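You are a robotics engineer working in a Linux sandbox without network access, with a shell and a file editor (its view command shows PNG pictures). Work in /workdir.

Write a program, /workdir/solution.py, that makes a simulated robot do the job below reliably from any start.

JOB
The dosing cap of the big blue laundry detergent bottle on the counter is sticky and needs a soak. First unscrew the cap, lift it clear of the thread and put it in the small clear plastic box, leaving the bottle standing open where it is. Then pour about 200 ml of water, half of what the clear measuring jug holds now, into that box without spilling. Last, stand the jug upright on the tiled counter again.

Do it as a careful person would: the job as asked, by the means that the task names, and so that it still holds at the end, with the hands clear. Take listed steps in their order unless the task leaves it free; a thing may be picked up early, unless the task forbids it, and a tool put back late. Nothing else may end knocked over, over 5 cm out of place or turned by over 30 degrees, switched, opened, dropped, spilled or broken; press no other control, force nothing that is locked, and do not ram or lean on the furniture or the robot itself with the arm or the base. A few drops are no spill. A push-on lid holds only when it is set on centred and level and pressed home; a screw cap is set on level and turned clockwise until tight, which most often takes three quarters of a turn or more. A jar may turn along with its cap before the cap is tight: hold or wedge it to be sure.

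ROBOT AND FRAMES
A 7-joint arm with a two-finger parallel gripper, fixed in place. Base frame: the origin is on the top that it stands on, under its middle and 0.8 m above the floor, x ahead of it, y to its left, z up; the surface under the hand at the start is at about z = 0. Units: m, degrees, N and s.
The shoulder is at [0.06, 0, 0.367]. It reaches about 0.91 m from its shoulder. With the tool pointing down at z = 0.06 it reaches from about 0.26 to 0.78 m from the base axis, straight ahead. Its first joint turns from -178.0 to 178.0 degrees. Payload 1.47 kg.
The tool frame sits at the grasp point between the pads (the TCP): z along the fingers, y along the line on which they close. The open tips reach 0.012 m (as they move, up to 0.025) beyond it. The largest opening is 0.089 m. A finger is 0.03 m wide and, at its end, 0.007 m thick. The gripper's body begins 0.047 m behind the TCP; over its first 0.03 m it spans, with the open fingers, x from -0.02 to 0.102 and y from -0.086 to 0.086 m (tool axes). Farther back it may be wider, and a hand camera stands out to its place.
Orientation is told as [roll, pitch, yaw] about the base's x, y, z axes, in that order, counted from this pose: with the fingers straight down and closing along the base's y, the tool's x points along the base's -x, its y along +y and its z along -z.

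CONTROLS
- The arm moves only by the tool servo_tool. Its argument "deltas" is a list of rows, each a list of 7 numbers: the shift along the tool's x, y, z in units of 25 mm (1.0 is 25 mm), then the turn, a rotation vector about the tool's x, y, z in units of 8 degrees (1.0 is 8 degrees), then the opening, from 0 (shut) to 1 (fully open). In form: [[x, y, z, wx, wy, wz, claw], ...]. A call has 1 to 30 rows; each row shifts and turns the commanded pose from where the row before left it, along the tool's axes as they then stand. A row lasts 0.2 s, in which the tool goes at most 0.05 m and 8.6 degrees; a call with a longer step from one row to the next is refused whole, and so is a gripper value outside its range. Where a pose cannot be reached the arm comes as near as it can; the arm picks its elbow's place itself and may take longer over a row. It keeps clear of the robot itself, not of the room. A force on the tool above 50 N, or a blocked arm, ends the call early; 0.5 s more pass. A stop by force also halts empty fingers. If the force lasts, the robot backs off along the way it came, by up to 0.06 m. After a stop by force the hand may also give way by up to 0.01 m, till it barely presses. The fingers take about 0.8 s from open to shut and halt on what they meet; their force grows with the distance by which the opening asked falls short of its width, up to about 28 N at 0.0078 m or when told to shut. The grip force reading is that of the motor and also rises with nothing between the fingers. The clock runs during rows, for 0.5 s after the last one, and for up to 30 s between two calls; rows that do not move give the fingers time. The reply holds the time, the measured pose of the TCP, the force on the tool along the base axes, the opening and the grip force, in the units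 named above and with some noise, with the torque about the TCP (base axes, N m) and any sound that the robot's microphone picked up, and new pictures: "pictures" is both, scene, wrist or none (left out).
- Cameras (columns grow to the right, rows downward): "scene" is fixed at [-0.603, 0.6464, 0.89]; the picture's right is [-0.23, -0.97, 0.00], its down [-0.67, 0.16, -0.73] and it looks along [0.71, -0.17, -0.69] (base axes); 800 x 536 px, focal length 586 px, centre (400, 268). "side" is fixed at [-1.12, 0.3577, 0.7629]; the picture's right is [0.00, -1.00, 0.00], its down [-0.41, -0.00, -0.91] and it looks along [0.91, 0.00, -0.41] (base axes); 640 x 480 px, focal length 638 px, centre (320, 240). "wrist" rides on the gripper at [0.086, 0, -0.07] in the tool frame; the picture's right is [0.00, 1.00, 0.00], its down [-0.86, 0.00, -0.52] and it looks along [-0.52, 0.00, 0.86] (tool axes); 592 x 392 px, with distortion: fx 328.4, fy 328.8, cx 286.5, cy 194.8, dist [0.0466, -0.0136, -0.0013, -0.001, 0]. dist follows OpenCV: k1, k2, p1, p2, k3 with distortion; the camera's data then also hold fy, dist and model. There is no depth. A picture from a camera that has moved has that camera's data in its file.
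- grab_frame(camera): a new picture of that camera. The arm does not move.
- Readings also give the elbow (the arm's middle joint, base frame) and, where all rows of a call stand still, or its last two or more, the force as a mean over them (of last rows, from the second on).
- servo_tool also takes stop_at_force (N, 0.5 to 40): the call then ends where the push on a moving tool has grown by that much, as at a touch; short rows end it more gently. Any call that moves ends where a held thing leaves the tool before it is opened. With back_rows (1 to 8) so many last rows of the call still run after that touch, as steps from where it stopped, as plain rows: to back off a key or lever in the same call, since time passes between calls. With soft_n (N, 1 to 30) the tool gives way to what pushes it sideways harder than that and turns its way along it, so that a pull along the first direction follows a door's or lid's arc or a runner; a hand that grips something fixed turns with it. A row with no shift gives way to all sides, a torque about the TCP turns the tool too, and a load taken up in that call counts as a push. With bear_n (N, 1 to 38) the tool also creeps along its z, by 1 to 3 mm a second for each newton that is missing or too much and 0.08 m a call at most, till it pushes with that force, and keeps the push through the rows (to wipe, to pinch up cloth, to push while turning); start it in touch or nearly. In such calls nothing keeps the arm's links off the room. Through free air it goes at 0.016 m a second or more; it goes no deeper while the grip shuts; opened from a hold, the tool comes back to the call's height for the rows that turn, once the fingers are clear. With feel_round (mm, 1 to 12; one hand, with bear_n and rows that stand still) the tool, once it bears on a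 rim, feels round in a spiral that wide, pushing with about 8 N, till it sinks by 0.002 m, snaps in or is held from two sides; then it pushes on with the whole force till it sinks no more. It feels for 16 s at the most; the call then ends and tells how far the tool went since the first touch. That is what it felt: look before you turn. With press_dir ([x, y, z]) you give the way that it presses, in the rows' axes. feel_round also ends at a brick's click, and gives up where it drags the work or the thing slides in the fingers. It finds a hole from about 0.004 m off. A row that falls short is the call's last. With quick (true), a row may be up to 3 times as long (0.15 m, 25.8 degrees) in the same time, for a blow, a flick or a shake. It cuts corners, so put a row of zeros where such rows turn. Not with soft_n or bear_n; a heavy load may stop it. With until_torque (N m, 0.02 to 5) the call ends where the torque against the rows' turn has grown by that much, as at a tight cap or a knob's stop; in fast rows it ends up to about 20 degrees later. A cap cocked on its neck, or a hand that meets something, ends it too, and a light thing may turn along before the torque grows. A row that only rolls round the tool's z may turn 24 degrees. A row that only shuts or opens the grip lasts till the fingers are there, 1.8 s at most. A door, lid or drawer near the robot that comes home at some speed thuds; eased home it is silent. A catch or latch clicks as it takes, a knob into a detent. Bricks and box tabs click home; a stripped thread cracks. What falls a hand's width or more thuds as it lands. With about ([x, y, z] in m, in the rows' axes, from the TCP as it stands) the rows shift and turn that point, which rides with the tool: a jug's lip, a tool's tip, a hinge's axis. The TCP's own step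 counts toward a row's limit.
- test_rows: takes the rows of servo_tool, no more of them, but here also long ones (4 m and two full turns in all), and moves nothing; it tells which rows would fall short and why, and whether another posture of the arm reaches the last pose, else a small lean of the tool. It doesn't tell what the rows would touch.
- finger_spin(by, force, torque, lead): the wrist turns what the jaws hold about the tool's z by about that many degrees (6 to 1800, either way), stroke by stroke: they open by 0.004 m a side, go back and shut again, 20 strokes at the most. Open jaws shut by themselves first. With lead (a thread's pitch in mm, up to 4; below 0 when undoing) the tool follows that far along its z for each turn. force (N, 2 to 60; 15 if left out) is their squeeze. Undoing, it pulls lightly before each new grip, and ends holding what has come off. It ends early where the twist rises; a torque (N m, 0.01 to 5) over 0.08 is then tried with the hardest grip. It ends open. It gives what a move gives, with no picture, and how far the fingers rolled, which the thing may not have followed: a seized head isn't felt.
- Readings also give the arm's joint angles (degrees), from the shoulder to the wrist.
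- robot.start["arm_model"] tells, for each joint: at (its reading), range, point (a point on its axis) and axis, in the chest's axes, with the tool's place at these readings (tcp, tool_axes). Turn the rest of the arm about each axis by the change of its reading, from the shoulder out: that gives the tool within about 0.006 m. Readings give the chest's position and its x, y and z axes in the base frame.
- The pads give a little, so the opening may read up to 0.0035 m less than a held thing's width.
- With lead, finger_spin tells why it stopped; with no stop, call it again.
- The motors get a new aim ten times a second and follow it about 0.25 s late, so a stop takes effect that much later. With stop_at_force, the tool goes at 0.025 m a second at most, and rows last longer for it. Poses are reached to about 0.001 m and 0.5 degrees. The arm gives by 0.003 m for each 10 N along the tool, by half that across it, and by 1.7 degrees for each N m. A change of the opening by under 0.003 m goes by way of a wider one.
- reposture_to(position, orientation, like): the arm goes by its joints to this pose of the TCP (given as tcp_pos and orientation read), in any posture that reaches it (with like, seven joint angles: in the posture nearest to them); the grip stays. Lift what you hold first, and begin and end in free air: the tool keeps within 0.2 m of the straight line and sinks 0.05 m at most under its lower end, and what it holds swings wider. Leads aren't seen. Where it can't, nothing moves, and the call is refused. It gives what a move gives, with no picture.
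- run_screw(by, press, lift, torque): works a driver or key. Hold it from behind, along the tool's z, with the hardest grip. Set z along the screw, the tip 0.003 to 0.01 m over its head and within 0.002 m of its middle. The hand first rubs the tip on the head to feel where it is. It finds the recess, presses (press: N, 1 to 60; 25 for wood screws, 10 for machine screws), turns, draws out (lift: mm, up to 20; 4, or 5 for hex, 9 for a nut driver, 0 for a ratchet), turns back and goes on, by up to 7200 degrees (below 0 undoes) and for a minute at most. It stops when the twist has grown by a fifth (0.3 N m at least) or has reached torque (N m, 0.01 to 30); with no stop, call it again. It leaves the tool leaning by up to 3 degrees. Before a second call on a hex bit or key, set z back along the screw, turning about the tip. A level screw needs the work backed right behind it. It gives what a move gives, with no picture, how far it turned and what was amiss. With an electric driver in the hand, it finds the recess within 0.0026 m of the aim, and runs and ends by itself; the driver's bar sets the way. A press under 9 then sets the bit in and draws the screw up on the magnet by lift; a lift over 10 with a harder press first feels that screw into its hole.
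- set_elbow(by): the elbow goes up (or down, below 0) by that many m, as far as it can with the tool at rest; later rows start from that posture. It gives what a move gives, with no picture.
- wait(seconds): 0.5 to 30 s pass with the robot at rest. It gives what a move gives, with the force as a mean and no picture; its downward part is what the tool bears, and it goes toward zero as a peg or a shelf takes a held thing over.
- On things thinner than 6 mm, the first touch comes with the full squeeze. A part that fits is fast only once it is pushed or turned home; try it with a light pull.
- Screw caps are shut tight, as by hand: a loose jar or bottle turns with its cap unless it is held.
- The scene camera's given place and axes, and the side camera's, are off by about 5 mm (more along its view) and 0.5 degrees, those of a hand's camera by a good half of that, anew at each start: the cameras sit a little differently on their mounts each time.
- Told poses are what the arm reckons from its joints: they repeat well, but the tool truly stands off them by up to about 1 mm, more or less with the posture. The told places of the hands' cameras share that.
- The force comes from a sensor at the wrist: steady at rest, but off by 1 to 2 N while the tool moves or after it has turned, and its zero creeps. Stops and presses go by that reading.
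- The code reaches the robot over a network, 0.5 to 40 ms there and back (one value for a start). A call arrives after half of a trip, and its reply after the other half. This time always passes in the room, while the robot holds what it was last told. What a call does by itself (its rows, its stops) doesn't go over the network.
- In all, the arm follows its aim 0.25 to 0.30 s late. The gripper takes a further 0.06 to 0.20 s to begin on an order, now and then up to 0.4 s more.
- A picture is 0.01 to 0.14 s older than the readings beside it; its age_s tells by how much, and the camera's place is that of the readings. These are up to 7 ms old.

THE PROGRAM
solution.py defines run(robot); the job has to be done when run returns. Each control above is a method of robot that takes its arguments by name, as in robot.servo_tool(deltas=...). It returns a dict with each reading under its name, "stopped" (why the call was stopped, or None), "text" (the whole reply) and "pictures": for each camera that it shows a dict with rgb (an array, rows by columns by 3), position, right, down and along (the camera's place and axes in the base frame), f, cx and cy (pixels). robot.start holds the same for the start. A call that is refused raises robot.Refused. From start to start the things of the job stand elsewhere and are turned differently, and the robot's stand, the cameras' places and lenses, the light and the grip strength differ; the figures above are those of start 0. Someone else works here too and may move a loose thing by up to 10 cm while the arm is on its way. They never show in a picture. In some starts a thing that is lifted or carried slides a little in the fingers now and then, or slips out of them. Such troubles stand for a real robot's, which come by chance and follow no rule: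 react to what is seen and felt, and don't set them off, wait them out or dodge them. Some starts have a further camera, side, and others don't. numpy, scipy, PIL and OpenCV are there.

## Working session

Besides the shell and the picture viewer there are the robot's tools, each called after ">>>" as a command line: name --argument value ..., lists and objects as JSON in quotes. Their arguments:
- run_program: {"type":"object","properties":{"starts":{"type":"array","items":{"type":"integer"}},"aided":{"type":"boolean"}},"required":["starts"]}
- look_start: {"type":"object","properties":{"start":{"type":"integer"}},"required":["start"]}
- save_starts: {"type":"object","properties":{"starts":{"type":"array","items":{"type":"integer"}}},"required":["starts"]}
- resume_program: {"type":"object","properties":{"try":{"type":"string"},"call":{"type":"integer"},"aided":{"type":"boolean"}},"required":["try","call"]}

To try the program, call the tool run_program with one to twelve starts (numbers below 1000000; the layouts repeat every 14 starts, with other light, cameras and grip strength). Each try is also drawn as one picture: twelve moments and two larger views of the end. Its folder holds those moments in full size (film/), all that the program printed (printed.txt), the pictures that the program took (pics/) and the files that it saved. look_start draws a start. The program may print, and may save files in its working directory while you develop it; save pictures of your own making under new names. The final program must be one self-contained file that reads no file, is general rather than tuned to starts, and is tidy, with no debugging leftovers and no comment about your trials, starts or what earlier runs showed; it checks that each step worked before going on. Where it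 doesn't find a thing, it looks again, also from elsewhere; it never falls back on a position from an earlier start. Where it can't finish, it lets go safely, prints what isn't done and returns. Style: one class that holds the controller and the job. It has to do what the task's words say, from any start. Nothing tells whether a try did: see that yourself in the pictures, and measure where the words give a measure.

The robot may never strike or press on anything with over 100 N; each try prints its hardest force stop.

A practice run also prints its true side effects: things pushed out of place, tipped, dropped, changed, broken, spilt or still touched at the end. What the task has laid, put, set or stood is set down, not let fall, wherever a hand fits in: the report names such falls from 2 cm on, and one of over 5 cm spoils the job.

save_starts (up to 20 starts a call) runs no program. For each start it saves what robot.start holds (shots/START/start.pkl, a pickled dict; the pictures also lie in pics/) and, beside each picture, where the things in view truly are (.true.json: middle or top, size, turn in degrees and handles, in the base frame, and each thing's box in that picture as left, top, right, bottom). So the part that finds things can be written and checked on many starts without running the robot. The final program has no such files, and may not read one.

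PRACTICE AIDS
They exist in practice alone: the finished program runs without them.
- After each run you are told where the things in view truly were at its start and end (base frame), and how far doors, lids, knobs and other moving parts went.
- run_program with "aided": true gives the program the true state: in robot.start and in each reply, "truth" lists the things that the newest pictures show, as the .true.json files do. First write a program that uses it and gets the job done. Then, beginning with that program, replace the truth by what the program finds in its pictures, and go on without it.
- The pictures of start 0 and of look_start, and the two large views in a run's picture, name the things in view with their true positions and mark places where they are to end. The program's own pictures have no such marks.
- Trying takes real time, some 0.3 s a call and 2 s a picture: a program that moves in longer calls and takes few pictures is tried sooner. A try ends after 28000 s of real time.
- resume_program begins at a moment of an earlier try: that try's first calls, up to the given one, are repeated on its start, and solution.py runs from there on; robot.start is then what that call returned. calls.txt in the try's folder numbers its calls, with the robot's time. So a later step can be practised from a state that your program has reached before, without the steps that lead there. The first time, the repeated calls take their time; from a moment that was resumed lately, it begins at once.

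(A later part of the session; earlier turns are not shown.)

```bash
cd /workdir; cat build.sh; wc -l src/*; cat src/a_head.py src/c_class.py
```

```text
cat src/a_head.py src/b_vision.py src/c_class.py src/d_look.py src/e_job.py $1 > solution.py
  209 src/a_head.py
  382 src/b_vision.py
  274 src/c_class.py
   91 src/d_look.py
  527 src/e_job.py
   27 src/z_fake.py
   44 src/z_log.py
    7 src/z_res.py
    8 src/z_res0.py
   76 src/z_res402.py
 1645 total
"""Unscrew the detergent cap, put it in the clear box and pour half of the jug's water over it."""

import itertools

import cv2
import numpy as np
from scipy import ndimage, optimize
from scipy.spatial.transform import Rotation

STEPS = ("unscrew the cap", "put the cap in the box", "pour the water",
         "stand the jug on the counter", "draw the hand back")

# Lengths are in m and angles in degrees. A pose is a 4 x 4 matrix in the base frame; the place
# of a thing that stands on the counter is (x, y, yaw).
DOWN = np.diag([-1.0, 1.0, -1.0, 1.0])
FULL_OPENING = 0.089
TRAVEL_HEIGHT = 0.40
LOOKOUT_HEIGHT = 0.46
CLOSE_HEIGHT = 0.28

CAP_RADIUS = 0.029
CAP_HEIGHT = 0.040
CAP_TOP = 0.287
CAP_EDGE = (0.0273, 0.285)
CAP_GRIP_DEPTH = 0.012
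CAP_OPENING = 0.075
THREAD_PITCH = 0.004
THREAD_TURN = 300

BOX_HALF = (0.055, 0.082)
BOX_RIM = 0.056
BOX_FLOOR = 0.006

# The jug's frame sits under its axis, with x towards the handle and the spout on the other side.
JUG_HEIGHT = 0.145
JUG_FOOT_RADIUS = 0.050
JUG_RIM_RADIUS = 0.060
JUG_TAPER = (JUG_RIM_RADIUS - JUG_FOOT_RADIUS) / JUG_HEIGHT
JUG_WALL = 0.002
JUG_FLOOR = 0.004
JUG_LIP = np.array([-0.073, 0.0, JUG_HEIGHT])
PINCH_HEIGHT = 0.113
HIGHEST_PINCH = 0.134
PINCH_OPENING = 0.034
RIM_OPENING = 0.0043  # The fingers only shut this far when they hold no more than the rim.
WATER_ML = 400.0
POUR_ML = 200.0
POUR_HEAD = 2.85  # The flow dies down while the water still stands this much tilt over the lip.

# For each thing: the height to look at, and the score from which a sighting counts as sure.
LOOK_AT = {"bottle": 0.2, "box": 0.03, "jug": 0.1, "cap": 0.03}
SURE = {"bottle": 0.85, "box": 0.39, "jug": 0.27, "cap": 0.8, "held jug": 0.34}

# An upright block is (x, y, yaw, half length, half width, corner radius, top).
PLATE = (0.005, 0.047, 0.0, 0.137, 0.175, 0.0, 0.102)
COLUMN = (0.06, 0.0, 0.0, 0.064, 0.064, 0.064, 0.45)
POST = (-0.095, 0.175, 0.0, 0.035, 0.035, 0.035, 1.0)
# Balls (x, y, z, radius) that cover the wrist, the gripper's body and its camera, in tool axes.
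HAND_BALLS = np.array([
    (0, 0, -0.25, 0.055), (0, 0, -0.19, 0.048), (0, 0, -0.14, 0.048),
    (0, 0.028, -0.085, 0.04), (0, -0.028, -0.085, 0.04), (-0.04, 0, -0.095, 0.025),
    (0.086, 0, -0.072, 0.027), (0.055, 0, -0.115, 0.02),
])
# The outline of a fully open finger as the hand's camera sees it, in tool axes.
FINGER_OUTLINE = np.array([
    (-0.0143, 0.0444, -0.018), (-0.0143, 0.0444, 0.011), (0.0135, 0.0444, 0.011),
    (0.0142, 0.0465, 0.012), (0.0142, 0.0526, 0.012), (0.0142, 0.0526, -0.0045),
    (0.0142, 0.0537, -0.0055), (0.0142, 0.0537, -0.027),
])
# Corners of a wedge that covers the shut fingers, in tool axes.
SHUT_FINGERS = [(x, side * y, z) for x in (-0.015, 0.015) for side in (-1, 1)
                for y, z in ((0.015, 0.025), (0.04, -0.047))]


def shift(x=0.0, y=0.0, z=0.0):
    pose = np.tile(np.eye(4), (*np.broadcast(x, y, z).shape, 1, 1))
    pose[..., 0, 3], pose[..., 1, 3], pose[..., 2, 3] = x, y, z
    return pose


def turn(axis, degrees):
    i, j = {"x": (1, 2), "y": (2, 0), "z": (0, 1)}[axis]
    pose = np.tile(np.eye(4), (*np.shape(degrees), 1, 1))
    pose[..., i, i] = pose[..., j, j] = np.cos(np.radians(degrees))
    pose[..., j, i] = np.sin(np.radians(degrees))
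    pose[..., i, j] = -pose[..., j, i]
    return pose


def standing(place, z=0.0):
    x, y, yaw = np.transpose(place)
    return shift(x, y, z) @ turn("z", yaw)


def transform(pose, points):
    return np.asarray(points) @ pose[:3, :3].T + pose[:3, 3]


def wrap(degrees):
    return (degrees + 180.0) % 360.0 - 180.0


def bearing(vector):
    return np.degrees(np.arctan2(vector[..., 1], vector[..., 0]))


def gap(a, b):
    """Distance and angle between two poses."""
    angle = Rotation.from_matrix(a[:3, :3].T @ b[:3, :3]).magnitude()
    return np.linalg.norm(a[:3, 3] - b[:3, 3]), np.degrees(angle)


def apart(a, b):
    """The distance between two places."""
    return np.hypot(a[0] - b[0], a[1] - b[1])


def blend(a, b, share):
    """The pose that lies a share of the straight way from a to b."""
    twist = Rotation.from_matrix(a[:3, :3].T @ b[:3, :3]).as_rotvec()
    pose = a + share * (b - a)
    pose[:3, :3] = a[:3, :3] @ Rotation.from_rotvec(share * twist).as_matrix()
    return pose


def resample(poses, step, spin, ease=False):
    """Poses along a path, without its first one, at most step and spin apart."""
    lengths = [max(d / step, a / spin, 1e-6) for d, a in map(gap, poses[:-1], poses[1:])]
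    marks = np.r_[0.0, np.cumsum(lengths)]
    count = int(np.ceil(marks[-1])) + (2 if ease else 0)
    speed = np.ones(count)
    if ease:
        speed = np.minimum(np.minimum(np.arange(1, count + 1), np.arange(count, 0, -1)), 3)
    path = []
    for mark in np.cumsum(speed) / speed.sum() * marks[-1]:
        k = min(np.searchsorted(marks, mark) - 1, len(lengths) - 1)
        path.append(blend(poses[k], poses[k + 1], (mark - marks[k]) / lengths[k]))
    return path


def block_distance(points, block):
    x, y, yaw, half_x, half_y, corner, top = block
    local = transform(np.linalg.inv(standing((x, y, yaw))), points)
    out = np.abs(local[..., :2]) - (half_x - corner, half_y - corner)
    side = np.linalg.norm(np.maximum(out, 0), axis=-1) + np.minimum(out.max(-1), 0) - corner
    over = local[..., 2] - top
    return np.where((side > 0) & (over > 0), np.hypot(side, over), np.maximum(side, over))


def hull_distance(points, corners):
    """How far points lie outside the convex hull of some corners, seen from above."""
    hull = cv2.convexHull(np.float32(corners))[:, 0].astype(float)
    distance, inside = np.inf, len(hull) > 2
    for a, b in zip(hull, np.roll(hull, -1, 0)):
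        edge, offset = b - a, points[..., :2] - a
        along = np.clip(offset @ edge / max(edge @ edge, 1e-9), 0, 1)
        distance = np.minimum(distance, np.linalg.norm(offset - along[..., None] * edge, axis=-1))
        inside = inside & (edge[0] * offset[..., 1] - edge[1] * offset[..., 0] >= 0)
    return np.where(inside, 0.0, distance)


def jug_radius(z):
    return JUG_FOOT_RADIUS + JUG_TAPER * z


def pinch_poses(holds):
    """The tool's poses in the jug's frame for grips on its wall.

    A hold is the bearing and the height of the pads' middle on the jug, the hand's lean along
    the wall, the pads' give outwards and in roll, and the way that the hand faces (90 or -90).
    """
    around, height, lean, give, roll, facing = np.transpose(holds)
    return (turn("z", around) @ shift(jug_radius(height) - 0.0035 + give, 0, height)
            @ turn("y", np.degrees(JUG_TAPER) + roll) @ turn("z", facing) @ turn("y", lean)
            @ DOWN @ shift(z=-0.01))


def jug_balls(pinch, sag=0.0):
    """Small balls over the held jug's wall, spout and handle, in tool axes."""
    wall = [(jug_radius(z) * np.cos(a), jug_radius(z) * np.sin(a), z, 0.002)
            for z in np.linspace(-sag, JUG_HEIGHT, 3) for a in np.radians(range(0, 360, 30))]
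    front = [(-jug_radius(z), 0, z, 0.002) for z in (0.025, 0.05, 0.095, 0.12)]
    handle = [(0.094, 0, z, 0.012) for z in (0.035, 0.08, 0.13)]
    balls = np.array(wall + front + handle + [(*JUG_LIP, 0.002)])
    return np.c_[transform(np.linalg.inv(pinch), balls[:, :3]), balls[:, 3]]


def water_kept(tilt):
    """The ml that stay in the jug when it is tilted towards its spout."""
    z = np.linspace(JUG_FLOOR, JUG_HEIGHT, 300)
    radius = jug_radius(z) - JUG_WALL
    shore = -JUG_LIP[0] - JUG_WALL - (JUG_HEIGHT - z) / np.tan(np.radians(tilt))
    c = np.clip(shore / radius, -1, 1)
    return 1e6 * np.mean(radius ** 2 * (np.arccos(c) - c * np.sqrt(1 - c * c))) * (z[-1] - z[0])


def tilt_keeping(ml):
    return optimize.brentq(lambda tilt: water_kept(tilt) - ml, 20, 85)


def water_below(level):
    """The ml in the upright jug when it is filled to a height."""
    low, high = jug_radius(JUG_FLOOR) - JUG_WALL, jug_radius(level) - JUG_WALL
    return 1e6 * np.pi * (level - JUG_FLOOR) * (low * low + low * high + high * high) / 3


def water_level(ml):
    return optimize.brentq(lambda level: water_below(level) - ml, 0, JUG_HEIGHT)

class CapSoaker:
    """The arm's controller and the job."""

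    def __init__(self, robot):
        self.robot = robot
        self.reading = robot.start
        self.aim = self.tool
        self.claw = float(np.clip(robot.start["opening"] / FULL_OPENING, 0, 1))
        model, chest = robot.start["arm_model"], np.array(robot.start["chest position"])
        self.model_joints = np.array(model["at"])
        self.model_points = np.array(model["point"]) + chest
        self.model_axes = np.array(model["axis"]) / np.linalg.norm(model["axis"], axis=1)[:, None]
        self.model_tool = shift(*(model["tcp"] + chest))
        self.model_tool[:3, :3] = Rotation.from_matrix(np.array(model["tool_axes"]).T).as_matrix()
        self.limits = np.array(model["range"])
        self.shoulder = self.model_points[1]
        self.cameras = [camera for camera in robot.start["pictures"] if camera != "wrist"]
        self.mounts = []
        self.places = {}
        self.cap_turned = 0
        self.free_end = None
        self.water = WATER_ML
        self.held = None
        self.hold = None
        self.trail = []
        self.steps_done = 0

    # ---- Readings and moves ----

    @property
    def tool(self):
        pose = shift(*self.reading["tcp_pos"])
        angles = self.reading["orientation"]
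        pose[:3, :3] = Rotation.from_euler("xyz", angles, degrees=True).as_matrix()
        return pose @ DOWN

    @property
    def joints(self):
        return np.array(self.reading["joint angles"])

    def rows(self, start, poses):
        rows = []
        for before, after in zip([start, *poses], poses):
            step = np.linalg.inv(before) @ after
            twist = Rotation.from_matrix(step[:3, :3]).as_rotvec(degrees=True)
            rows.append([*map(float, step[:3, 3] / 0.025), *map(float, twist / 8), self.claw])
        return rows

    def note(self, reading):
        """Take in a reply, and notice if what the hand held is gone."""
        self.reading = reading
        if reading["opening"] < 0.002 or "left the tool" in (reading["stopped"] or ""):
            self.held = None

    def follow(self, poses, step=0.04, spin=8.0, **options):
        """Send the tool through some poses; tells whether it got to the last one."""
        path, retries = resample([self.aim, *poses], step, spin, ease=not options), 2
        while path:
            part = path[:30]
            self.note(self.robot.servo_tool(deltas=self.rows(self.aim, part), **options))
            stopped = self.reading["stopped"] or ""
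            misses = np.array([gap(self.tool, pose) for pose in part]) / (0.002, 1.2)
            arrived = not stopped and misses[-1].max() < 5
            astray = arrived and retries and self.claw > 0 and misses[-1].max() > 1
            done = len(part) if arrived and not astray else np.argmin(misses.sum(1))
            self.aim = part[-1] if done == len(part) else self.tool
            self.trail, path = self.trail + path[:done], path[done:]
            if retries and "robot's body" in stopped:
                self.note(self.robot.set_elbow(by=-0.01))
            elif not arrived:
                return False
            if done < len(part):
                path, retries = resample([self.aim, *path], step, spin), retries - 1
        return True

    def move(self, poses, step=0.04, spin=8.0):
        held = self.held
        if not self.follow(poses, step, spin):
            raise RuntimeError(f"a move ended early ({self.reading['stopped'] or 'out of reach'})")
        self.expect(held)

    def expect(self, held):
        if self.held != held:
            raise RuntimeError(f"the {held} slipped out of the hand")

    def grip(self, width):
        self.claw = float(np.clip(width / FULL_OPENING, 0, 1))
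        self.held, self.trail = None, [self.aim]
        self.note(self.robot.servo_tool(deltas=[[0, 0, 0, 0, 0, 0, self.claw]]))
        return self.reading["opening"]

    def load(self, seconds=0.6):
        """The downward force on the resting tool."""
        held = self.held
        self.note(self.robot.wait(seconds=seconds))
        self.expect(held)
        return -self.reading.get("mean force", self.reading["wrist_force"])[2]

    def reposture(self, joints):
        """Go by the joints to another posture, drawing the elbow in where it passes the post."""
        stops = [self.joints, joints]
        if self.elbow_room(np.linspace(*stops, 20)).min() < 0.02:
            tuck = np.array([0, 1, 0, -1, 0, 0, 0])
            stops[1:1] = [stop + tuck * (np.clip(stop[1], -25, 10) - stop[1]) for stop in stops]
        for start, end in zip(stops, stops[1:]):
            count = int(np.abs(end - start)[:4].max() // 50) + 1
            if np.abs(end - start).max() > 1:
                for leg in np.linspace(start, end, 8 * count + 1)[1:].reshape(count, 8, 7):
                    self.go_by_joints(leg)

    def go_by_joints(self, leg):
        """Next to the post this takes rows instead, since those keep the arm clear of it."""
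        held, poses = self.held, list(self.forward(leg)[0])
        if self.elbow_room(leg).min() < 0.02:
            return self.move(poses)
        angles = Rotation.from_matrix((poses[-1] @ DOWN)[:3, :3]).as_euler("xyz", degrees=True)
        try:
            self.note(self.robot.reposture_to(position=poses[-1][:3, 3].tolist(),
                                              orientation=angles.tolist(), like=leg[-1].tolist()))
        except self.robot.Refused:
            return self.move(poses)
        self.aim = self.tool
        self.trail.append(self.aim)
        self.expect(held)
        if self.reading["stopped"]:
            raise RuntimeError(f"a move ended early ({self.reading['stopped']})")

    def overhead(self, pose):
        """A pose at travel height above this one, or as near to that as the arm reaches."""
        high = shift(z=max(TRAVEL_HEIGHT - pose[2, 3], 0)) @ pose
        inward = self.shoulder[:2] - pose[:2, 3]
        options = np.array([shift(*(inward * d / np.linalg.norm(inward))) @ high
                            for d in sorted(np.arange(-6, 14) * 0.015, key=abs)])
        joints, solved = self.inverse(options)
        best = np.argmax(solved & (self.strain(joints) < 1))
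        return options[best], joints[best]

    def rise(self):
        if self.tool[2, 3] < TRAVEL_HEIGHT - 0.01:
            self.move([self.overhead(self.tool)[0]])

    def travel(self, pose):
        """Bring the hand to a pose: straight if that way is free, else from above."""
        way = np.array(resample([self.tool, pose], 0.03, 8))
        joints, solved = self.sweep(way[None], self.joints[None])
        same_posture = np.abs(joints[0, -1] - self.inverse(pose[None])[0][0]).max() < 20
        room = self.elbow_room(joints[0])
        free = (self.clearance(self.arm_balls(joints[0]), self.blocks()).min() > 0.015
                and room.min() > min(0.02, room[0], room[-1]) - 0.01)
        if not (solved.all() and same_posture and free and abs(self.joints[2]) < 25
                and self.strain(joints[0]).max() < 1 and gap(self.tool, pose)[0] < 0.25):
            self.rise()
            self.reposture(self.overhead(pose)[1])
        self.move([pose])

    # ---- The arm's kinematics and its room to move ----

    def forward(self, joints):
        """Tool poses, joint points and joint axes for rows of joint angles."""
        angles = np.radians(joints - self.model_joints)[:, :, None, None]
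        rotation, offset = np.tile(np.eye(3), (len(joints), 1, 1)), 0.0
        points, axes = [], []
        for k, (point, axis) in enumerate(zip(self.model_points, self.model_axes)):
            points.append(rotation @ point + offset)
            axes.append(rotation @ axis)
            skew = np.cross(np.eye(3), axis)
            rotation = rotation @ (np.eye(3) + np.sin(angles[:, k]) * skew
                                   + (1 - np.cos(angles[:, k])) * (skew @ skew))
            offset = points[-1] - rotation @ point
        moved = np.tile(np.eye(4), (len(joints), 1, 1))
        moved[:, :3, :3], moved[:, :3, 3] = rotation, offset
        return moved @ self.model_tool, np.stack(points, 1), np.stack(axes, 1)

    def inverse(self, poses, seeds=None):
        """Elbow-up joint angles for tool poses, and which of them reach their pose."""
        rounds = 8
        if seeds is None:
            rounds = 30
            seeds = np.tile([0.0, 0.0, 0.0, 105.0, 0.0, 75.0, 0.0], (len(poses), 1))
            seeds[:, 0] = bearing(poses[:, :3, 3] - 0.25 * poses[:, :3, 2] - self.shoulder)
            seeds[:, 6] = wrap(seeds[:, 0] - 90 - bearing(poses[:, :3, 1]))
        joints = seeds.astype(float)
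        joints[:, 2] = 0.0
        free = [0, 1, 3, 4, 5, 6]
        todo = np.arange(len(poses))
        for _ in range(rounds):
            tool, points, axes = self.forward(joints[todo])
            twist = Rotation.from_matrix(poses[todo, :3, :3] @ tool[:, :3, :3].transpose(0, 2, 1))
            error = np.hstack([poses[todo, :3, 3] - tool[:, :3, 3], 0.3 * twist.as_rotvec()])
            slope = np.concatenate([np.cross(axes, tool[:, None, :3, 3] - points), 0.3 * axes], 2)
            off = np.linalg.norm(error, axis=1) > 5e-4
            todo, error, slope = todo[off], error[off], slope[off][:, free]
            if not len(todo):
                break
            normal = slope @ slope.transpose(0, 2, 1) + 1e-4 * np.eye(6)
            step = np.degrees(np.linalg.solve(normal, slope @ error[..., None])[..., 0])
            step /= np.maximum(np.abs(step).max(1, keepdims=True) / 20, 1)
            joints[np.ix_(todo, free)] += step
        return joints, ~np.isin(np.arange(len(poses)), todo)

    def sweep(self, paths, seeds=None):
        """Joint angles along equally long paths of tool poses, and where they reach."""
        steps = []
        for k in range(paths.shape[1]):
            steps.append(self.inverse(paths[:, k], seeds))
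            seeds = steps[-1][0]
        return np.stack([s[0] for s in steps], 1), np.stack([s[1] for s in steps], 1)

    def strain(self, joints):
        """0 for an easy posture; 1 near a joint's end, stretched out or leaning far back."""
        low, high = self.limits[:, 0] + 10, self.limits[:, 1] - 10
        low[1], low[3], high[3] = -56, 40, self.limits[3, 1] - 3
        return np.maximum(1 - np.minimum(joints - low, high - joints) / 40, 0).max(-1)

    def arm_balls(self, joints, opening=FULL_OPENING, held=None):
        """Centres and radii of balls that cover the forearm, the hand and what it holds."""
        tool, points, axes = self.forward(joints.reshape(-1, 7))
        fingers = [(0, side * (opening / 2 + out), z, radius) for side in (-1, 1)
                   for out, z, radius in ((0.022, -0.045, 0.022), (0.0, 0.005, 0.016))]
        balls = np.vstack([HAND_BALLS, fingers] + ([] if held is None else [held]))
        hand = balls[:, :3] @ tool[:, :3, :3].transpose(0, 2, 1) + tool[:, None, :3, 3]
        forearm = np.stack([points[:, 5] - back * axes[:, 4] + side * axes[:, 5]
                            for back in (0, 0.09, 0.18) for side in (-0.04, 0.04)], 1)
        centres = np.concatenate([hand, forearm], 1)
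        return centres.reshape(*joints.shape[:-1], -1, 3), np.r_[balls[:, 3], [0.055] * 6]

    def elbow_room(self, joints):
        """The gap between the stand's post and the arm round its elbow."""
        _, points, axes = self.forward(joints.reshape(-1, 7))
        upper, elbow, wrist, across = points[:, 2], points[:, 3], points[:, 4], axes[:, 3]
        spots = np.array([0.3 * self.shoulder + 0.7 * upper, upper, elbow + 0.04 * across,
                          elbow - 0.07 * across, 0.7 * elbow + 0.3 * wrist - 0.06 * across])
        return (block_distance(spots, POST).min(0) - 0.055).reshape(joints.shape[:-1])

    def blocks(self, *left_out):
        """The stand and the things of the job as upright blocks."""
        shapes = {
            "bottle": [(0, 0.083, 0.046, 0.03, 0.225), (0, 0.032, 0.032, 0.032, CAP_TOP)],
            "box": [(0, *BOX_HALF, 0.02, BOX_RIM + 0.002)],
            "jug": [(0, 0.06, 0.06, 0.06, JUG_HEIGHT), (0.014, 0.087, 0.012, 0.01, JUG_HEIGHT)],
            "cap": [],
        }
        blocks = [PLATE, COLUMN, POST]
        for name, place in self.places.items():
            for ahead, *size in [] if name in left_out else shapes[name]:
                blocks.append((*transform(standing(place), (ahead, 0, 0))[:2], place[2], *size))
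        return blocks

    @staticmethod
    def clearance(balls, blocks):
        centres, radii = balls
        distances = [centres[..., 2]] + [block_distance(centres, block) for block in blocks]
        return (np.min(distances, 0) - radii).min(-1)

    def outside_work_area(self, points):
        corners = [self.shoulder[:2]] + [place[:2] for place in self.places.values()]
        return hull_distance(points, corners)

    def straying(self, balls):
        """How far the arm reaches past the work area, where taps, bottles and walls may be."""
        centres, radii = balls
        leeway = np.interp(centres[..., 2] - radii, (0.2, 0.3, 0.45), (0.19, 0.24, 0.30))
        return (self.outside_work_area(centres) + radii - leeway).max(-1)

    def posture_cost(self, joints, solved, blocks, margin, opening=FULL_OPENING, held=None):
        """Low for easy postures with room around them; infinite for those that won't do."""
        balls = self.arm_balls(joints, opening, held)
        strain, stray = self.strain(joints), self.straying(balls)
        room = self.clearance(balls, blocks)
        cost = (2 * strain ** 2 + 2 * np.clip(1 - (room - margin) / 0.02, 0, 1) ** 2
                + 2 * np.maximum(1 + stray / 0.05, 0) ** 2
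                + 2 * np.clip(0.7 - self.elbow_room(joints) / 0.05, 0, 1.5) ** 2)
        return np.where(solved & (strain < 1) & (room > margin) & (stray < 0.04), cost, np.inf)
```

```bash
cd /workdir; cat src/e_job.py
```

```text
    # ---- The cap ----

    def cap_grip(self, lean, swing):
        x, y, _ = self.places["bottle"]
        outward = bearing(np.array([x, y]) - self.shoulder[:2])
        return (standing((x, y, outward + 180 + swing), CAP_TOP - CAP_GRIP_DEPTH)
                @ turn("y", lean) @ DOWN)

    def plan_stroke(self):
        """The hand's lean and the swings round the cap's axis between which it can turn."""
        leans, swings = np.arange(-20, 71, 10), np.arange(0, 106, 3)
        paths = np.array([[self.cap_grip(lean, way * swing) for swing in swings]
                          for lean in leans for way in (-1, 1)])
        fine, strokes = True, []
        for lift in (0.0, 0.05):
            joints, solved = self.sweep(shift(z=lift) @ paths)
            fine &= np.isfinite(self.posture_cost(joints, solved, self.blocks("bottle"), 0.015))
        for lean, back, forth in zip(leans, fine[::2], fine[1::2]):
            for span in ndimage.find_objects(ndimage.label(np.r_[back[::-1], forth])[0]):
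                first, last = np.r_[-swings[::-1], swings][span][[0, -1]]
                if last - first >= 12:
                    merit = min(last - first, 80) - max(0.3 * lean, -0.6 * lean)
                    strokes.append(((lean, first, last), merit))
        if not strokes:
            raise RuntimeError("the cap is out of reach")
        return best_of(strokes)[0]

    def twist(self, degrees, spin, **options):
        """Turn the tool about the upright line through its grasp point."""
        up = self.tool[2, :3]
        count = int(np.ceil(abs(degrees) / spin)) or 12
        row = [0, 0, 0, *map(float, up * degrees / count / 8), self.claw]
        self.reading = self.robot.servo_tool(deltas=[row] * count, **options)
        self.aim = self.tool

    def reach_cap(self):
        """Bring the open fingers round the cap; gives the stroke that they can make there."""
        for _ in range(4):
            lean, first, last = self.plan_stroke()
            self.travel(self.overhead(self.cap_grip(lean, (first + last) / 2) @ shift(z=-0.12))[0])
            if self.still_there("bottle", self.look()):
                self.travel(self.cap_grip(lean, first) @ shift(z=-0.065))
                if self.still_there("bottle", self.look()):
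                    grip = self.cap_grip(lean, first)
                    self.move([grip @ shift(z=-0.045)], 0.02)
                    if self.follow([grip], stop_at_force=6) and self.bottle_turn() is not None:
                        return lean, first, last
                    self.move([grip @ shift(z=-0.065)], 0.02)
            self.locate("bottle")
        raise RuntimeError("the hand didn't get round the cap")

    def bottle_turn(self):
        """How far the bottle under the hand has turned; None if it isn't in its place."""
        place, _ = best_of(self.sightings("bottle", self.look()))
        if place is None or apart(place, self.places["bottle"]) > 0.01:
            return None
        return wrap(2 * (place[2] - self.places["bottle"][2])) / 2

    def swing_round_cap(self, lean, end, pitch=0.0):
        """Turn the hand about the cap's axis to a swing, rising with a thread's pitch."""
        start = wrap(bearing(self.tool[:3, 1]) - bearing(self.cap_grip(lean, 0)[:3, 1]))
        self.move([shift(z=pitch * (swing - start) / 360) @ self.cap_grip(lean, swing)
                   for swing in np.linspace(start, end, 5)])

    def grip_cap(self):
        if not 2 * CAP_RADIUS - 0.007 < self.grip(0) < 2 * CAP_RADIUS + 0.004:
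            raise RuntimeError("the fingers didn't close on the cap")

    def turn_cap_back(self, lean, first, degrees):
        self.swing_round_cap(lean, first + degrees)
        self.grip_cap()
        self.swing_round_cap(lean, first)
        self.grip(CAP_OPENING)

    def loosen_cap(self, lean, first):
        """Break the cap loose while pressing the bottle on the counter, so that it can't turn."""
        for press in (22, 27, 32):
            rest, down = self.reading["moment"][2], (-self.tool[2, :3]).tolist()
            self.grip_cap()
            self.twist(0, 1, bear_n=press, soft_n=1, press_dir=down)
            self.twist(6, 1, bear_n=press, soft_n=2, press_dir=down)
            self.twist(18, 3, bear_n=press, soft_n=3, press_dir=down)
            loose = abs(self.reading["moment"][2] - rest) < 0.4
            self.twist(0, 1, bear_n=1, soft_n=3, press_dir=down)
            self.grip(CAP_OPENING)
            self.swing_round_cap(lean, first)
            turned = self.bottle_turn()
            if turned is None:
                raise RuntimeError("the bottle shifted under the hand")
            if loose and turned < 15:
                return
            if turned > 8:
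                self.turn_cap_back(lean, first, turned)
        raise RuntimeError("the cap didn't come loose")

    def pull_cap(self):
        """Lift the cap clear of the neck with a light pull; tells whether the thread let it go."""
        self.held, self.trail = "cap", [self.aim]
        free = self.follow([shift(z=0.055) @ self.aim], stop_at_force=5)
        self.expect("cap")
        if not free and self.tool[2, 3] > self.trail[0][2, 3] + 0.01:
            raise RuntimeError("the cap caught on the neck")
        return free

    def unscrew_cap(self):
        """Turn the cap stroke by stroke until it comes off."""
        lean, first, last = self.reach_cap()
        if self.cap_turned > THREAD_TURN:  # A cap that fell back on its neck jams till it's seated.
            self.turn_cap_back(lean, first, min(25, last - first))
        self.loosen_cap(lean, first)
        for _ in range(1200 // (last - first)):
            self.grip_cap()
            self.swing_round_cap(lean, last, THREAD_PITCH)
            self.cap_turned += last - first
            if self.cap_turned > THREAD_TURN and self.pull_cap():
                return
            self.grip(CAP_OPENING)
            self.swing_round_cap(lean, first)
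        raise RuntimeError("the cap didn't come off its thread")

    def best_pose(self, poses, costs, *left_out):
        """The one of some poses for holding the cap that suits the arm best."""
        joints, solved = self.inverse(np.array(poses))
        costs = costs + self.posture_cost(joints, solved, self.blocks(*left_out), 0.003, 0.07)
        if not np.isfinite(costs.min()):
            raise RuntimeError("there is no room for the hand")
        return poses[np.argmin(costs)]

    def set_cap_down(self):
        """Set the held cap on the floor of the box, at the end that is farther from the arm."""
        lean = np.degrees(np.arcsin(self.tool[2, 0]))
        for _ in range(4):
            box = standing(self.places["box"])
            end = np.sign((box[:2, 3] - self.shoulder[:2]) @ box[:2, 1])
            spot = box @ shift(0, 0.02 * end, BOX_FLOOR + CAP_HEIGHT - CAP_GRIP_DEPTH)
            ways = list(itertools.product((0, 180), (0, -20, 20), {min(lean, 35), 20}))
            poses = [spot @ turn("z", a + b) @ turn("y", c) @ DOWN for a, b, c in ways]
            costs = [abs(b) / 60 + abs(c - lean) / 8 for _, b, c in ways]
            pose = self.best_pose(poses, costs, "box")
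            self.travel(pose @ shift(z=-0.2))
            if self.still_there("box", self.look()):
                pose = shift(*(self.places["box"][:2] - box[:2, 3])) @ pose
                self.move([shift(z=0.11) @ pose, shift(z=0.08) @ pose])
                self.follow([shift(z=-0.012) @ pose], stop_at_force=3)
                self.expect("cap")
                resting = self.tool[2, 3] < pose[2, 3] + 0.03
                if resting:
                    self.grip(self.reading["opening"] + 0.011)
                self.move([shift(z=0.11) @ pose], 0.02)
                if resting:
                    return
            self.locate("box")
        raise RuntimeError("the cap didn't go into the box")

    def pick_cap_up(self):
        self.locate("cap", CLOSE_HEIGHT)
        spot = standing(self.places["cap"], 0.03)
        ways = list(itertools.product(range(0, 360, 15), (-20, 0, 20, 35)))
        pose = self.best_pose([spot @ turn("z", a) @ turn("y", b) @ DOWN for a, b in ways],
                              [abs(wrap(4 * a)) / 45 + abs(b) / 20 for a, b in ways])
        self.grip(0.078)
        self.travel(shift(z=0.08) @ pose)
        if self.follow([pose], stop_at_force=4) and self.grip(0) > CAP_HEIGHT - 0.005:
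            self.held = "cap"
        self.move([shift(z=0.1) @ pose], 0.02)

    def bring_cap(self):
        if "cap" in self.places:
            self.pick_cap_up()
        else:
            self.unscrew_cap()
        self.expect("cap")
        self.steps_done = 1
        self.set_cap_down()

    def find_cap(self):
        """Look for the cap in the box, then elsewhere; tells whether it lies off its bottle."""
        self.grip(FULL_OPENING)
        place, score = best_of(self.sightings("cap", self.locate("box", CLOSE_HEIGHT)))
        self.places.pop("cap", None)
        if score > 0.8 * SURE["cap"]:
            self.places["cap"] = place
        else:
            self.locate("bottle")
            self.attempt(self.locate, "cap")
        return "cap" in self.places

    def see_cap_in_box(self):
        return self.find_cap() and (np.abs(self.cap_in_box()) < np.array(BOX_HALF) - 0.02).all()

    def put_cap_in_box(self):
        for _ in range(4):
            self.attempt(self.bring_cap)
            if self.see_cap_in_box():
                return
        raise RuntimeError("the cap isn't in the box")

    def cap_in_box(self):
        """The cap's place in the box's frame."""
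        return transform(np.linalg.inv(standing(self.places["box"])), self.places["cap"])[:2]

    # ---- The jug ----

    def carry(self, poses, step, spin=8.0):
        """Take the held jug through some poses."""
        self.move([pose @ pinch_poses(self.hold) for pose in poses], step, spin)
        if self.reading["opening"] < RIM_OPENING:
            self.trail[0][:2, 3] = self.places["jug"][:2]  # It now hangs right under the fingers.
            raise RuntimeError("the jug has slid down to the finger tips")

    def pouring(self, yaw, tilt):
        """The jug's pose with its lip over the free end of the box, as low as its foot allows."""
        box = standing(self.places["box"])
        spot = box[:2, 3] + 0.033 * box[:2, 1] * np.sign(box[:2, 1] @ self.free_end)
        x, y = spot + 0.012 * turn("z", yaw)[:2, 0]
        z = np.interp(tilt, (0, 15, 30, 45, 54, 62), (0.255, 0.225, 0.18, 0.135, 0.117, 0.105))
        return standing((x, y, yaw), z) @ turn("y", -tilt) @ shift(*-JUG_LIP)

    @staticmethod
    def jug_routes(start, end, swing):
        """Ways for the upright jug between two poses, each with the cost of its detour."""
        across = np.cross((0, 0, 1), end[:3, 3] - start[:3, 3])
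        across /= max(np.linalg.norm(across), 1e-6)
        for height, bow in itertools.product((0.11, 0.14, 0.33), (0, 0.08, -0.08, 0.16, -0.16)):
            lifts = [shift(z=(height - start[2, 3]) * s) @ start for s in np.linspace(0, 1, 5)]
            level = []
            for share in np.linspace(0, 1, 21)[1:]:
                x, y, _ = (start[:3, 3] + share * (end[:3, 3] - start[:3, 3])
                           + bow * np.sin(np.pi * share) * across)
                level.append(standing((x, y, bearing(start[:3, 0]) + share * swing), height))
            drops = [blend(level[-1], end, s) for s in np.linspace(0, 1, 5)[1:]]
            yield 8 * (height - 0.11) + 3 * abs(bow), lifts + level + drops

    def clutter(self, yaw, views):
        """The share of coloured things on the counter where the tilted jug's foot would hang."""
        patch = [(x, y, -0.04) for x in np.linspace(0, 0.11, 9)
                 for y in np.linspace(-0.06, 0.06, 9)]
        points = transform(self.pouring(yaw, 0), patch)
        return max(sample(view["vivid"], project(view, points)).mean() for view in views)

    def plan_pour(self, views):
        """The hold, the route to the box and the yaw for pouring that suit the arm best."""
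        jug, blocks = standing(self.places["jug"]), self.blocks("jug")
        holds = [(side * around, PINCH_HEIGHT, lean, 0, 0, side * facing)
                 for side in (-1, 1) for around in (52, 72, 92, 107)
                 for facing, lean in ((-90, 0), (-90, 12), (-90, 25), (90, 0))]
        pinches = pinch_poses(holds)
        approach = np.array([[jug @ p @ shift(z=-d) for d in (0.08, 0.04, 0)] for p in pinches])
        joints, solved = self.sweep(approach)
        grip_costs = self.posture_cost(joints, solved, blocks, 0.008, PINCH_OPENING).max(1)
        grip_costs += [0.5 * ((abs(around) - 85) / 35) ** 2 + (around * facing > 0) - 0.01 * lean
                       for around, _, lean, _, _, facing in holds]
        yaws, tilts = np.arange(0, 360, 15), np.linspace(0, 69, 12)
        pours = np.array([[self.pouring(yaw, tilt) for tilt in tilts] for yaw in yaws])
        side_costs = 60 * np.array([self.clutter(yaw, views) for yaw in yaws])
        pairs = []
        for k in np.flatnonzero(np.isfinite(grip_costs)):
            tilted, reached = self.sweep(pours @ pinches[k])
            costs = self.posture_cost(tilted, reached, blocks, 0.012, 0.0, jug_balls(pinches[k]))
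            whirl = np.maximum(np.abs(np.diff(tilted, axis=1)).max((1, 2)) / 6 - 1.5, 0)
            costs = grip_costs[k] + costs.max(1) + side_costs + whirl
            for n in np.flatnonzero(np.isfinite(costs)):
                change = tilted[n, 0] - joints[k, -1]
                rough = change[0] - change[6]
                swing = rough + wrap(yaws[n] - self.places["jug"][2] - rough)
                pairs.append((costs[n] + abs(swing) / 200, k, n, swing))
        least, plan = np.inf, None
        for cost, k, n, swing in sorted(pairs)[:60]:
            if cost > least:
                break
            detours, routes = zip(*self.jug_routes(jug, pours[n, 0], swing))
            carried, reached = self.sweep(routes @ pinches[k], joints[[k] * len(routes), -1])
            costs = self.posture_cost(carried, reached, blocks, 0.008, 0.0,
                                      jug_balls(pinches[k], 0.01))
            costs = cost + np.array(detours) + costs[:, 2:].max(1)
            if costs.min() < least:
                least, plan = costs.min(), (holds[k], routes[np.argmin(costs)], yaws[n])
        if plan is None:
            raise RuntimeError("there is no way to bring the jug to the box")
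        return plan

    def take_jug(self):
        """Pinch the jug's wall and lift it off the counter; gives its route and pouring yaw."""
        for _ in range(4):
            self.hold, route, yaw = self.plan_pour([self.look("scene")])
            pinch, planned = pinch_poses(self.hold), self.places["jug"]
            self.grip(PINCH_OPENING)
            self.travel(route[0] @ pinch @ shift(z=-0.08))
            if (self.still_there("jug", self.look())
                    and abs(wrap(self.places["jug"][2] - planned[2])) < 10):
                jug = standing(self.places["jug"])
                route[:5] = [jug @ np.linalg.inv(route[0]) @ pose for pose in route[:5]]
                self.move([jug @ pinch @ shift(z=-0.065)], 0.015)
                if self.follow([jug @ pinch], stop_at_force=4) and self.lift_jug(jug):
                    return route, yaw
                self.grip(PINCH_OPENING)
                self.move([jug @ pinch @ shift(z=-0.08)], 0.015)
            self.locate("jug")
        raise RuntimeError("the fingers didn't get hold of the jug")

    def lift_jug(self, jug):
        """Shut the fingers and lift a little; tells whether the jug came along."""
        empty = self.load()
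        if not 0.002 < self.grip(0) < 0.012:
            return False
        self.held = "jug"
        self.carry([shift(z=0.025) @ jug], 0.005)
        if self.load() - empty > 2 or self.measure_hold():
            return True
        self.lower_jug(jug)
        return False

    def lower_jug(self, jug):
        if self.follow([shift(z=-0.02) @ jug @ pinch_poses(self.hold)], 0.003, stop_at_force=4):
            raise RuntimeError("the jug didn't meet the counter")

    def measure_hold(self):
        """See how the jug sits between the pads, where it may slide; tells whether it is seen."""
        view, found = self.look(), []
        for height, lean in ((0, 0), (0.017, 0), (0.005, -13), (0.005, 13), (0.005, -24)):
            guess = np.add(self.hold, (0, height, lean, 0, 0, 0))
            found.append(find_held_jug(view, self.tool, guess))
            hold, score = best_of(found)
            if score > SURE["held jug"] and (np.abs(hold - guess)[1:3] < (0.011, 8)).all():
                break
        if score < 0.65 * SURE["held jug"]:
            return False
        change = hold - self.hold
        slid = (np.abs(change[:3]) > (4, 0.006, 2)).any()
        hold = hold if slid else self.hold + 0.4 * change
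        correction = np.linalg.inv(pinch_poses(self.hold)) @ pinch_poses(hold)
        self.hold, self.trail = hold, [pose @ correction for pose in self.trail]
        return True

    def check_hold(self):
        if not self.measure_hold():
            raise RuntimeError("the jug isn't seen where it was gripped")

    def sidesteps(self, jug, view):
        """Poses for the held jug, the best first, in which the hand's camera may see the cap."""
        steps = np.array(list(itertools.product(*[np.linspace(-0.15, 0.15, 7)] * 2,
                                                range(-50, 51, 25))))
        outside = self.outside_work_area(jug[:2, 3] + steps[:, :2])
        steps = steps[outside < self.outside_work_area(jug[:2, 3]) + 0.01]
        ways = np.stack([shift(*share * steps.T[:2]) @ jug @ turn("z", share * steps[:, 2])
                         for share in (0.25, 0.5, 0.75, 1.0)], 1)
        pinch = pinch_poses(self.hold)
        joints, solved = self.sweep(ways @ pinch)
        costs = self.posture_cost(joints, solved, self.blocks("jug"), 0.012, 0.0,
                                  jug_balls(pinch, 0.01)).max(1)
        costs += np.linalg.norm(steps / (0.1, 0.1, 50), axis=1)
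        cap = transform(standing(self.places["cap"]), circle(1.3 * CAP_RADIUS, LOOK_AT["cap"]))
        for k, aside in enumerate(ways[:, -1]):
            there = {**view, "pose": aside @ np.linalg.inv(jug) @ view["pose"]}
            hidden = (silhouette(there, jug_parts(), aside)
                      | silhouette(there, [SHUT_FINGERS], aside @ pinch)
                      | silhouette(there, bottle_parts(), standing(self.places["bottle"])))
            costs[k] -= 10 * sample(1 - hidden, project(there, cap)).mean()
        return [ways[k, -1] for k in np.argsort(costs) if np.isfinite(costs[k])]

    def views_past_jug(self, jug):
        """Pictures of the box from the hand: first from here, then with the jug moved aside."""
        view = self.look()
        yield view
        for aside in self.sidesteps(jug, view)[:2]:
            if self.hold[1] > HIGHEST_PINCH:
                break
            self.carry([aside], 0.02, 5)
            view = self.look()
            self.carry([jug], 0.02, 5)
            self.check_hold()
            yield view

    def box_in_place(self, jug):
        """Whether the box under the held jug, or the cap in it, is seen where it was."""
        for view in self.views_past_jug(jug):
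            if self.still_there("box", view):
                return True
            place, score = best_of(self.sightings("cap", view))
            if score > SURE["cap"]:
                return apart(place, self.places["cap"]) < 0.015
        place, score = best_of(self.survey("cap"))
        return score > 0.9 * SURE["cap"] and apart(place, self.places["cap"]) < 0.035

    def jug_tilt(self):
        return np.degrees(np.arccos((self.tool @ np.linalg.inv(pinch_poses(self.hold)))[2, 2]))

    def tip_jug(self, yaw, goal):
        """Tilt the jug about its lip to a goal and right it again."""
        def tilt_through(tilts, spin):
            self.carry([self.pouring(yaw, tilt) for tilt in tilts], 0.01, spin)

        tilt_through(range(3, 43, 3), 3)
        self.measure_hold()
        tilt_through([46, 50], 1.5)
        before, aim = self.load(), goal - 3
        for pause in (3, 5, 5, 5):
            tilt_through(np.linspace(self.jug_tilt(), aim, 4)[1:], 0.4)
            poured = (before - self.load(pause)) / 0.00981
            lag = aim - self.jug_tilt()
            self.measure_hold()
            if self.jug_tilt() > goal - 0.4 or poured > POUR_ML + 30:
                break
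            aim = goal + np.clip(lag / 2, -0.4, 0.4)
        self.water, self.steps_done = WATER_ML - POUR_ML, 3
        tilt_through([58, 54, 50, 45], 3)
        self.measure_hold()
        tilt_through(range(42, -1, -3), 3)

    def pour_once(self, goal):
        """Take the jug to the box, tip it there if all is well, and stand it back in its place."""
        route, yaw = self.take_jug()
        self.carry([route[4]], 0.012)
        self.carry(route[5:], 0.02, 5)
        self.check_hold()
        if self.box_in_place(route[-1]) and self.hold[1] < HIGHEST_PINCH:
            self.tip_jug(yaw, goal)
        self.carry(route[:3:-1], 0.02, 5)
        self.stand_jug(route[0])

    def stand_jug(self, jug):
        """Set the jug down in a pose, or just beside it where it would touch the robot's stand."""
        def room(pose):
            return (block_distance(transform(pose, balls[:, :3]), PLATE) - balls[:, 3]).min()

        balls = jug_balls(np.eye(4))
        nearby = [shift(x, y) @ jug for x, y in itertools.product((0, -0.01, 0.01), repeat=2)]
        jug = max(nearby, key=lambda pose: min(round(room(pose), 3), 0.015))
        self.carry([shift(z=0.035) @ jug], 0.012)
        self.check_hold()
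        self.carry([shift(z=0.015) @ jug], 0.005, 2)
        self.lower_jug(jug)
        self.grip(PINCH_OPENING)
        self.move([self.tool @ shift(z=-0.08)], 0.02)

    def read_jug(self):
        """Find the jug standing on the counter and see how much it holds."""
        self.grip(FULL_OPENING)
        for swing in (0, 60, -60):
            self.locate("jug", CLOSE_HEIGHT)
            view = self.go_and_look((*self.places["jug"][:2], LOOK_AT["jug"]), 0.24, swing)
            if self.still_there("jug", view):
                ml, score = find_water(view, self.places["jug"])
                if score > 0.018:
                    self.water = ml
                    break
        return self.water

    def pour_water(self):
        """Ends with the jug on the counter; gives the ml that it has lost."""
        goal = tilt_keeping(WATER_ML - POUR_ML) + POUR_HEAD
        self.locate("bottle")
        full = np.clip(self.read_jug(), WATER_ML - 20, WATER_ML + 20)
        for _ in range(4):
            box = standing(self.places["box"])
            self.free_end = -np.copysign(1, self.cap_in_box()[1]) * box[:2, 1]
            self.attempt(self.pour_once, goal)
            poured = full - self.read_jug()
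            if poured > POUR_ML - 22:
                if self.steps_done < 3:
                    raise RuntimeError("the jug has lost its water, but not by a finished pour")
                return poured
            self.steps_done = 2
            goal += 0.7 * (poured > POUR_ML / 2)
            if not self.see_cap_in_box():
                raise RuntimeError("the cap is no longer in the box")
        raise RuntimeError(f"only {max(poured, 0):.0f} ml were poured")

    # ---- The job ----

    def attempt(self, step, *arguments):
        """Do a step; if it goes wrong, get the hand free for another look."""
        try:
            step(*arguments)
        except (RuntimeError, self.robot.Refused) as trouble:
            print(f"Looking again: {trouble}.")
            self.let_go()

    def way_back(self):
        """The way that the hand has come since it shut, less its loops, to above its start.

        A jug that has slid may hang low, so it goes back higher than it came.
        """
        lift, short = (0.04, 0.06) if self.held == "jug" else (0.0, 0.04)
        way, trail = [], self.trail
        while trail:
            near = [d < 0.025 and a < 15 for d, a in (gap(pose, trail[-1]) for pose in trail)]
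            way.append(trail[-1])
            trail = trail[:near.index(True)]
        while way and way[-1][2, 3] < self.trail[0][2, 3] + short:
            way.pop()
        if not way:
            return [self.aim]
        return [shift(z=lift) @ pose for pose in way + [shift(z=short) @ self.trail[0]]]

    def let_go(self):
        """Take what the hand holds back the way it came, set it down there and draw back."""
        for _ in range(2):
            if not self.held or self.follow(self.way_back(), 0.02, 3):
                break
        if self.held:
            drop = self.tool[2, 3] - self.trail[0][2, 3] + 0.01
            self.follow([shift(z=-drop) @ self.aim], stop_at_force=4)
        self.grip(self.reading["opening"] + 0.025)
        if self.tool[2, 3] < TRAVEL_HEIGHT - 0.07:
            self.follow([self.aim @ shift(z=-0.07)], 0.02)
        self.rise()

    def run(self):
        try:
            self.find_things()
            self.put_cap_in_box()
            self.steps_done = 2
            poured = self.pour_water()
            self.steps_done = 4
            self.rise()
            print(f"Done: the cap soaks in about {poured:.0f} ml and the jug stands again.")
        except (RuntimeError, self.robot.Refused) as trouble:
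            print(f"Stopped: {trouble}. Not done: {', '.join(STEPS[self.steps_done:])}.")
            try:
                self.let_go()
            except (RuntimeError, self.robot.Refused) as further:
                print(f"The hand could not draw back: {further}.")


def run(robot):
    CapSoaker(robot).run()
```

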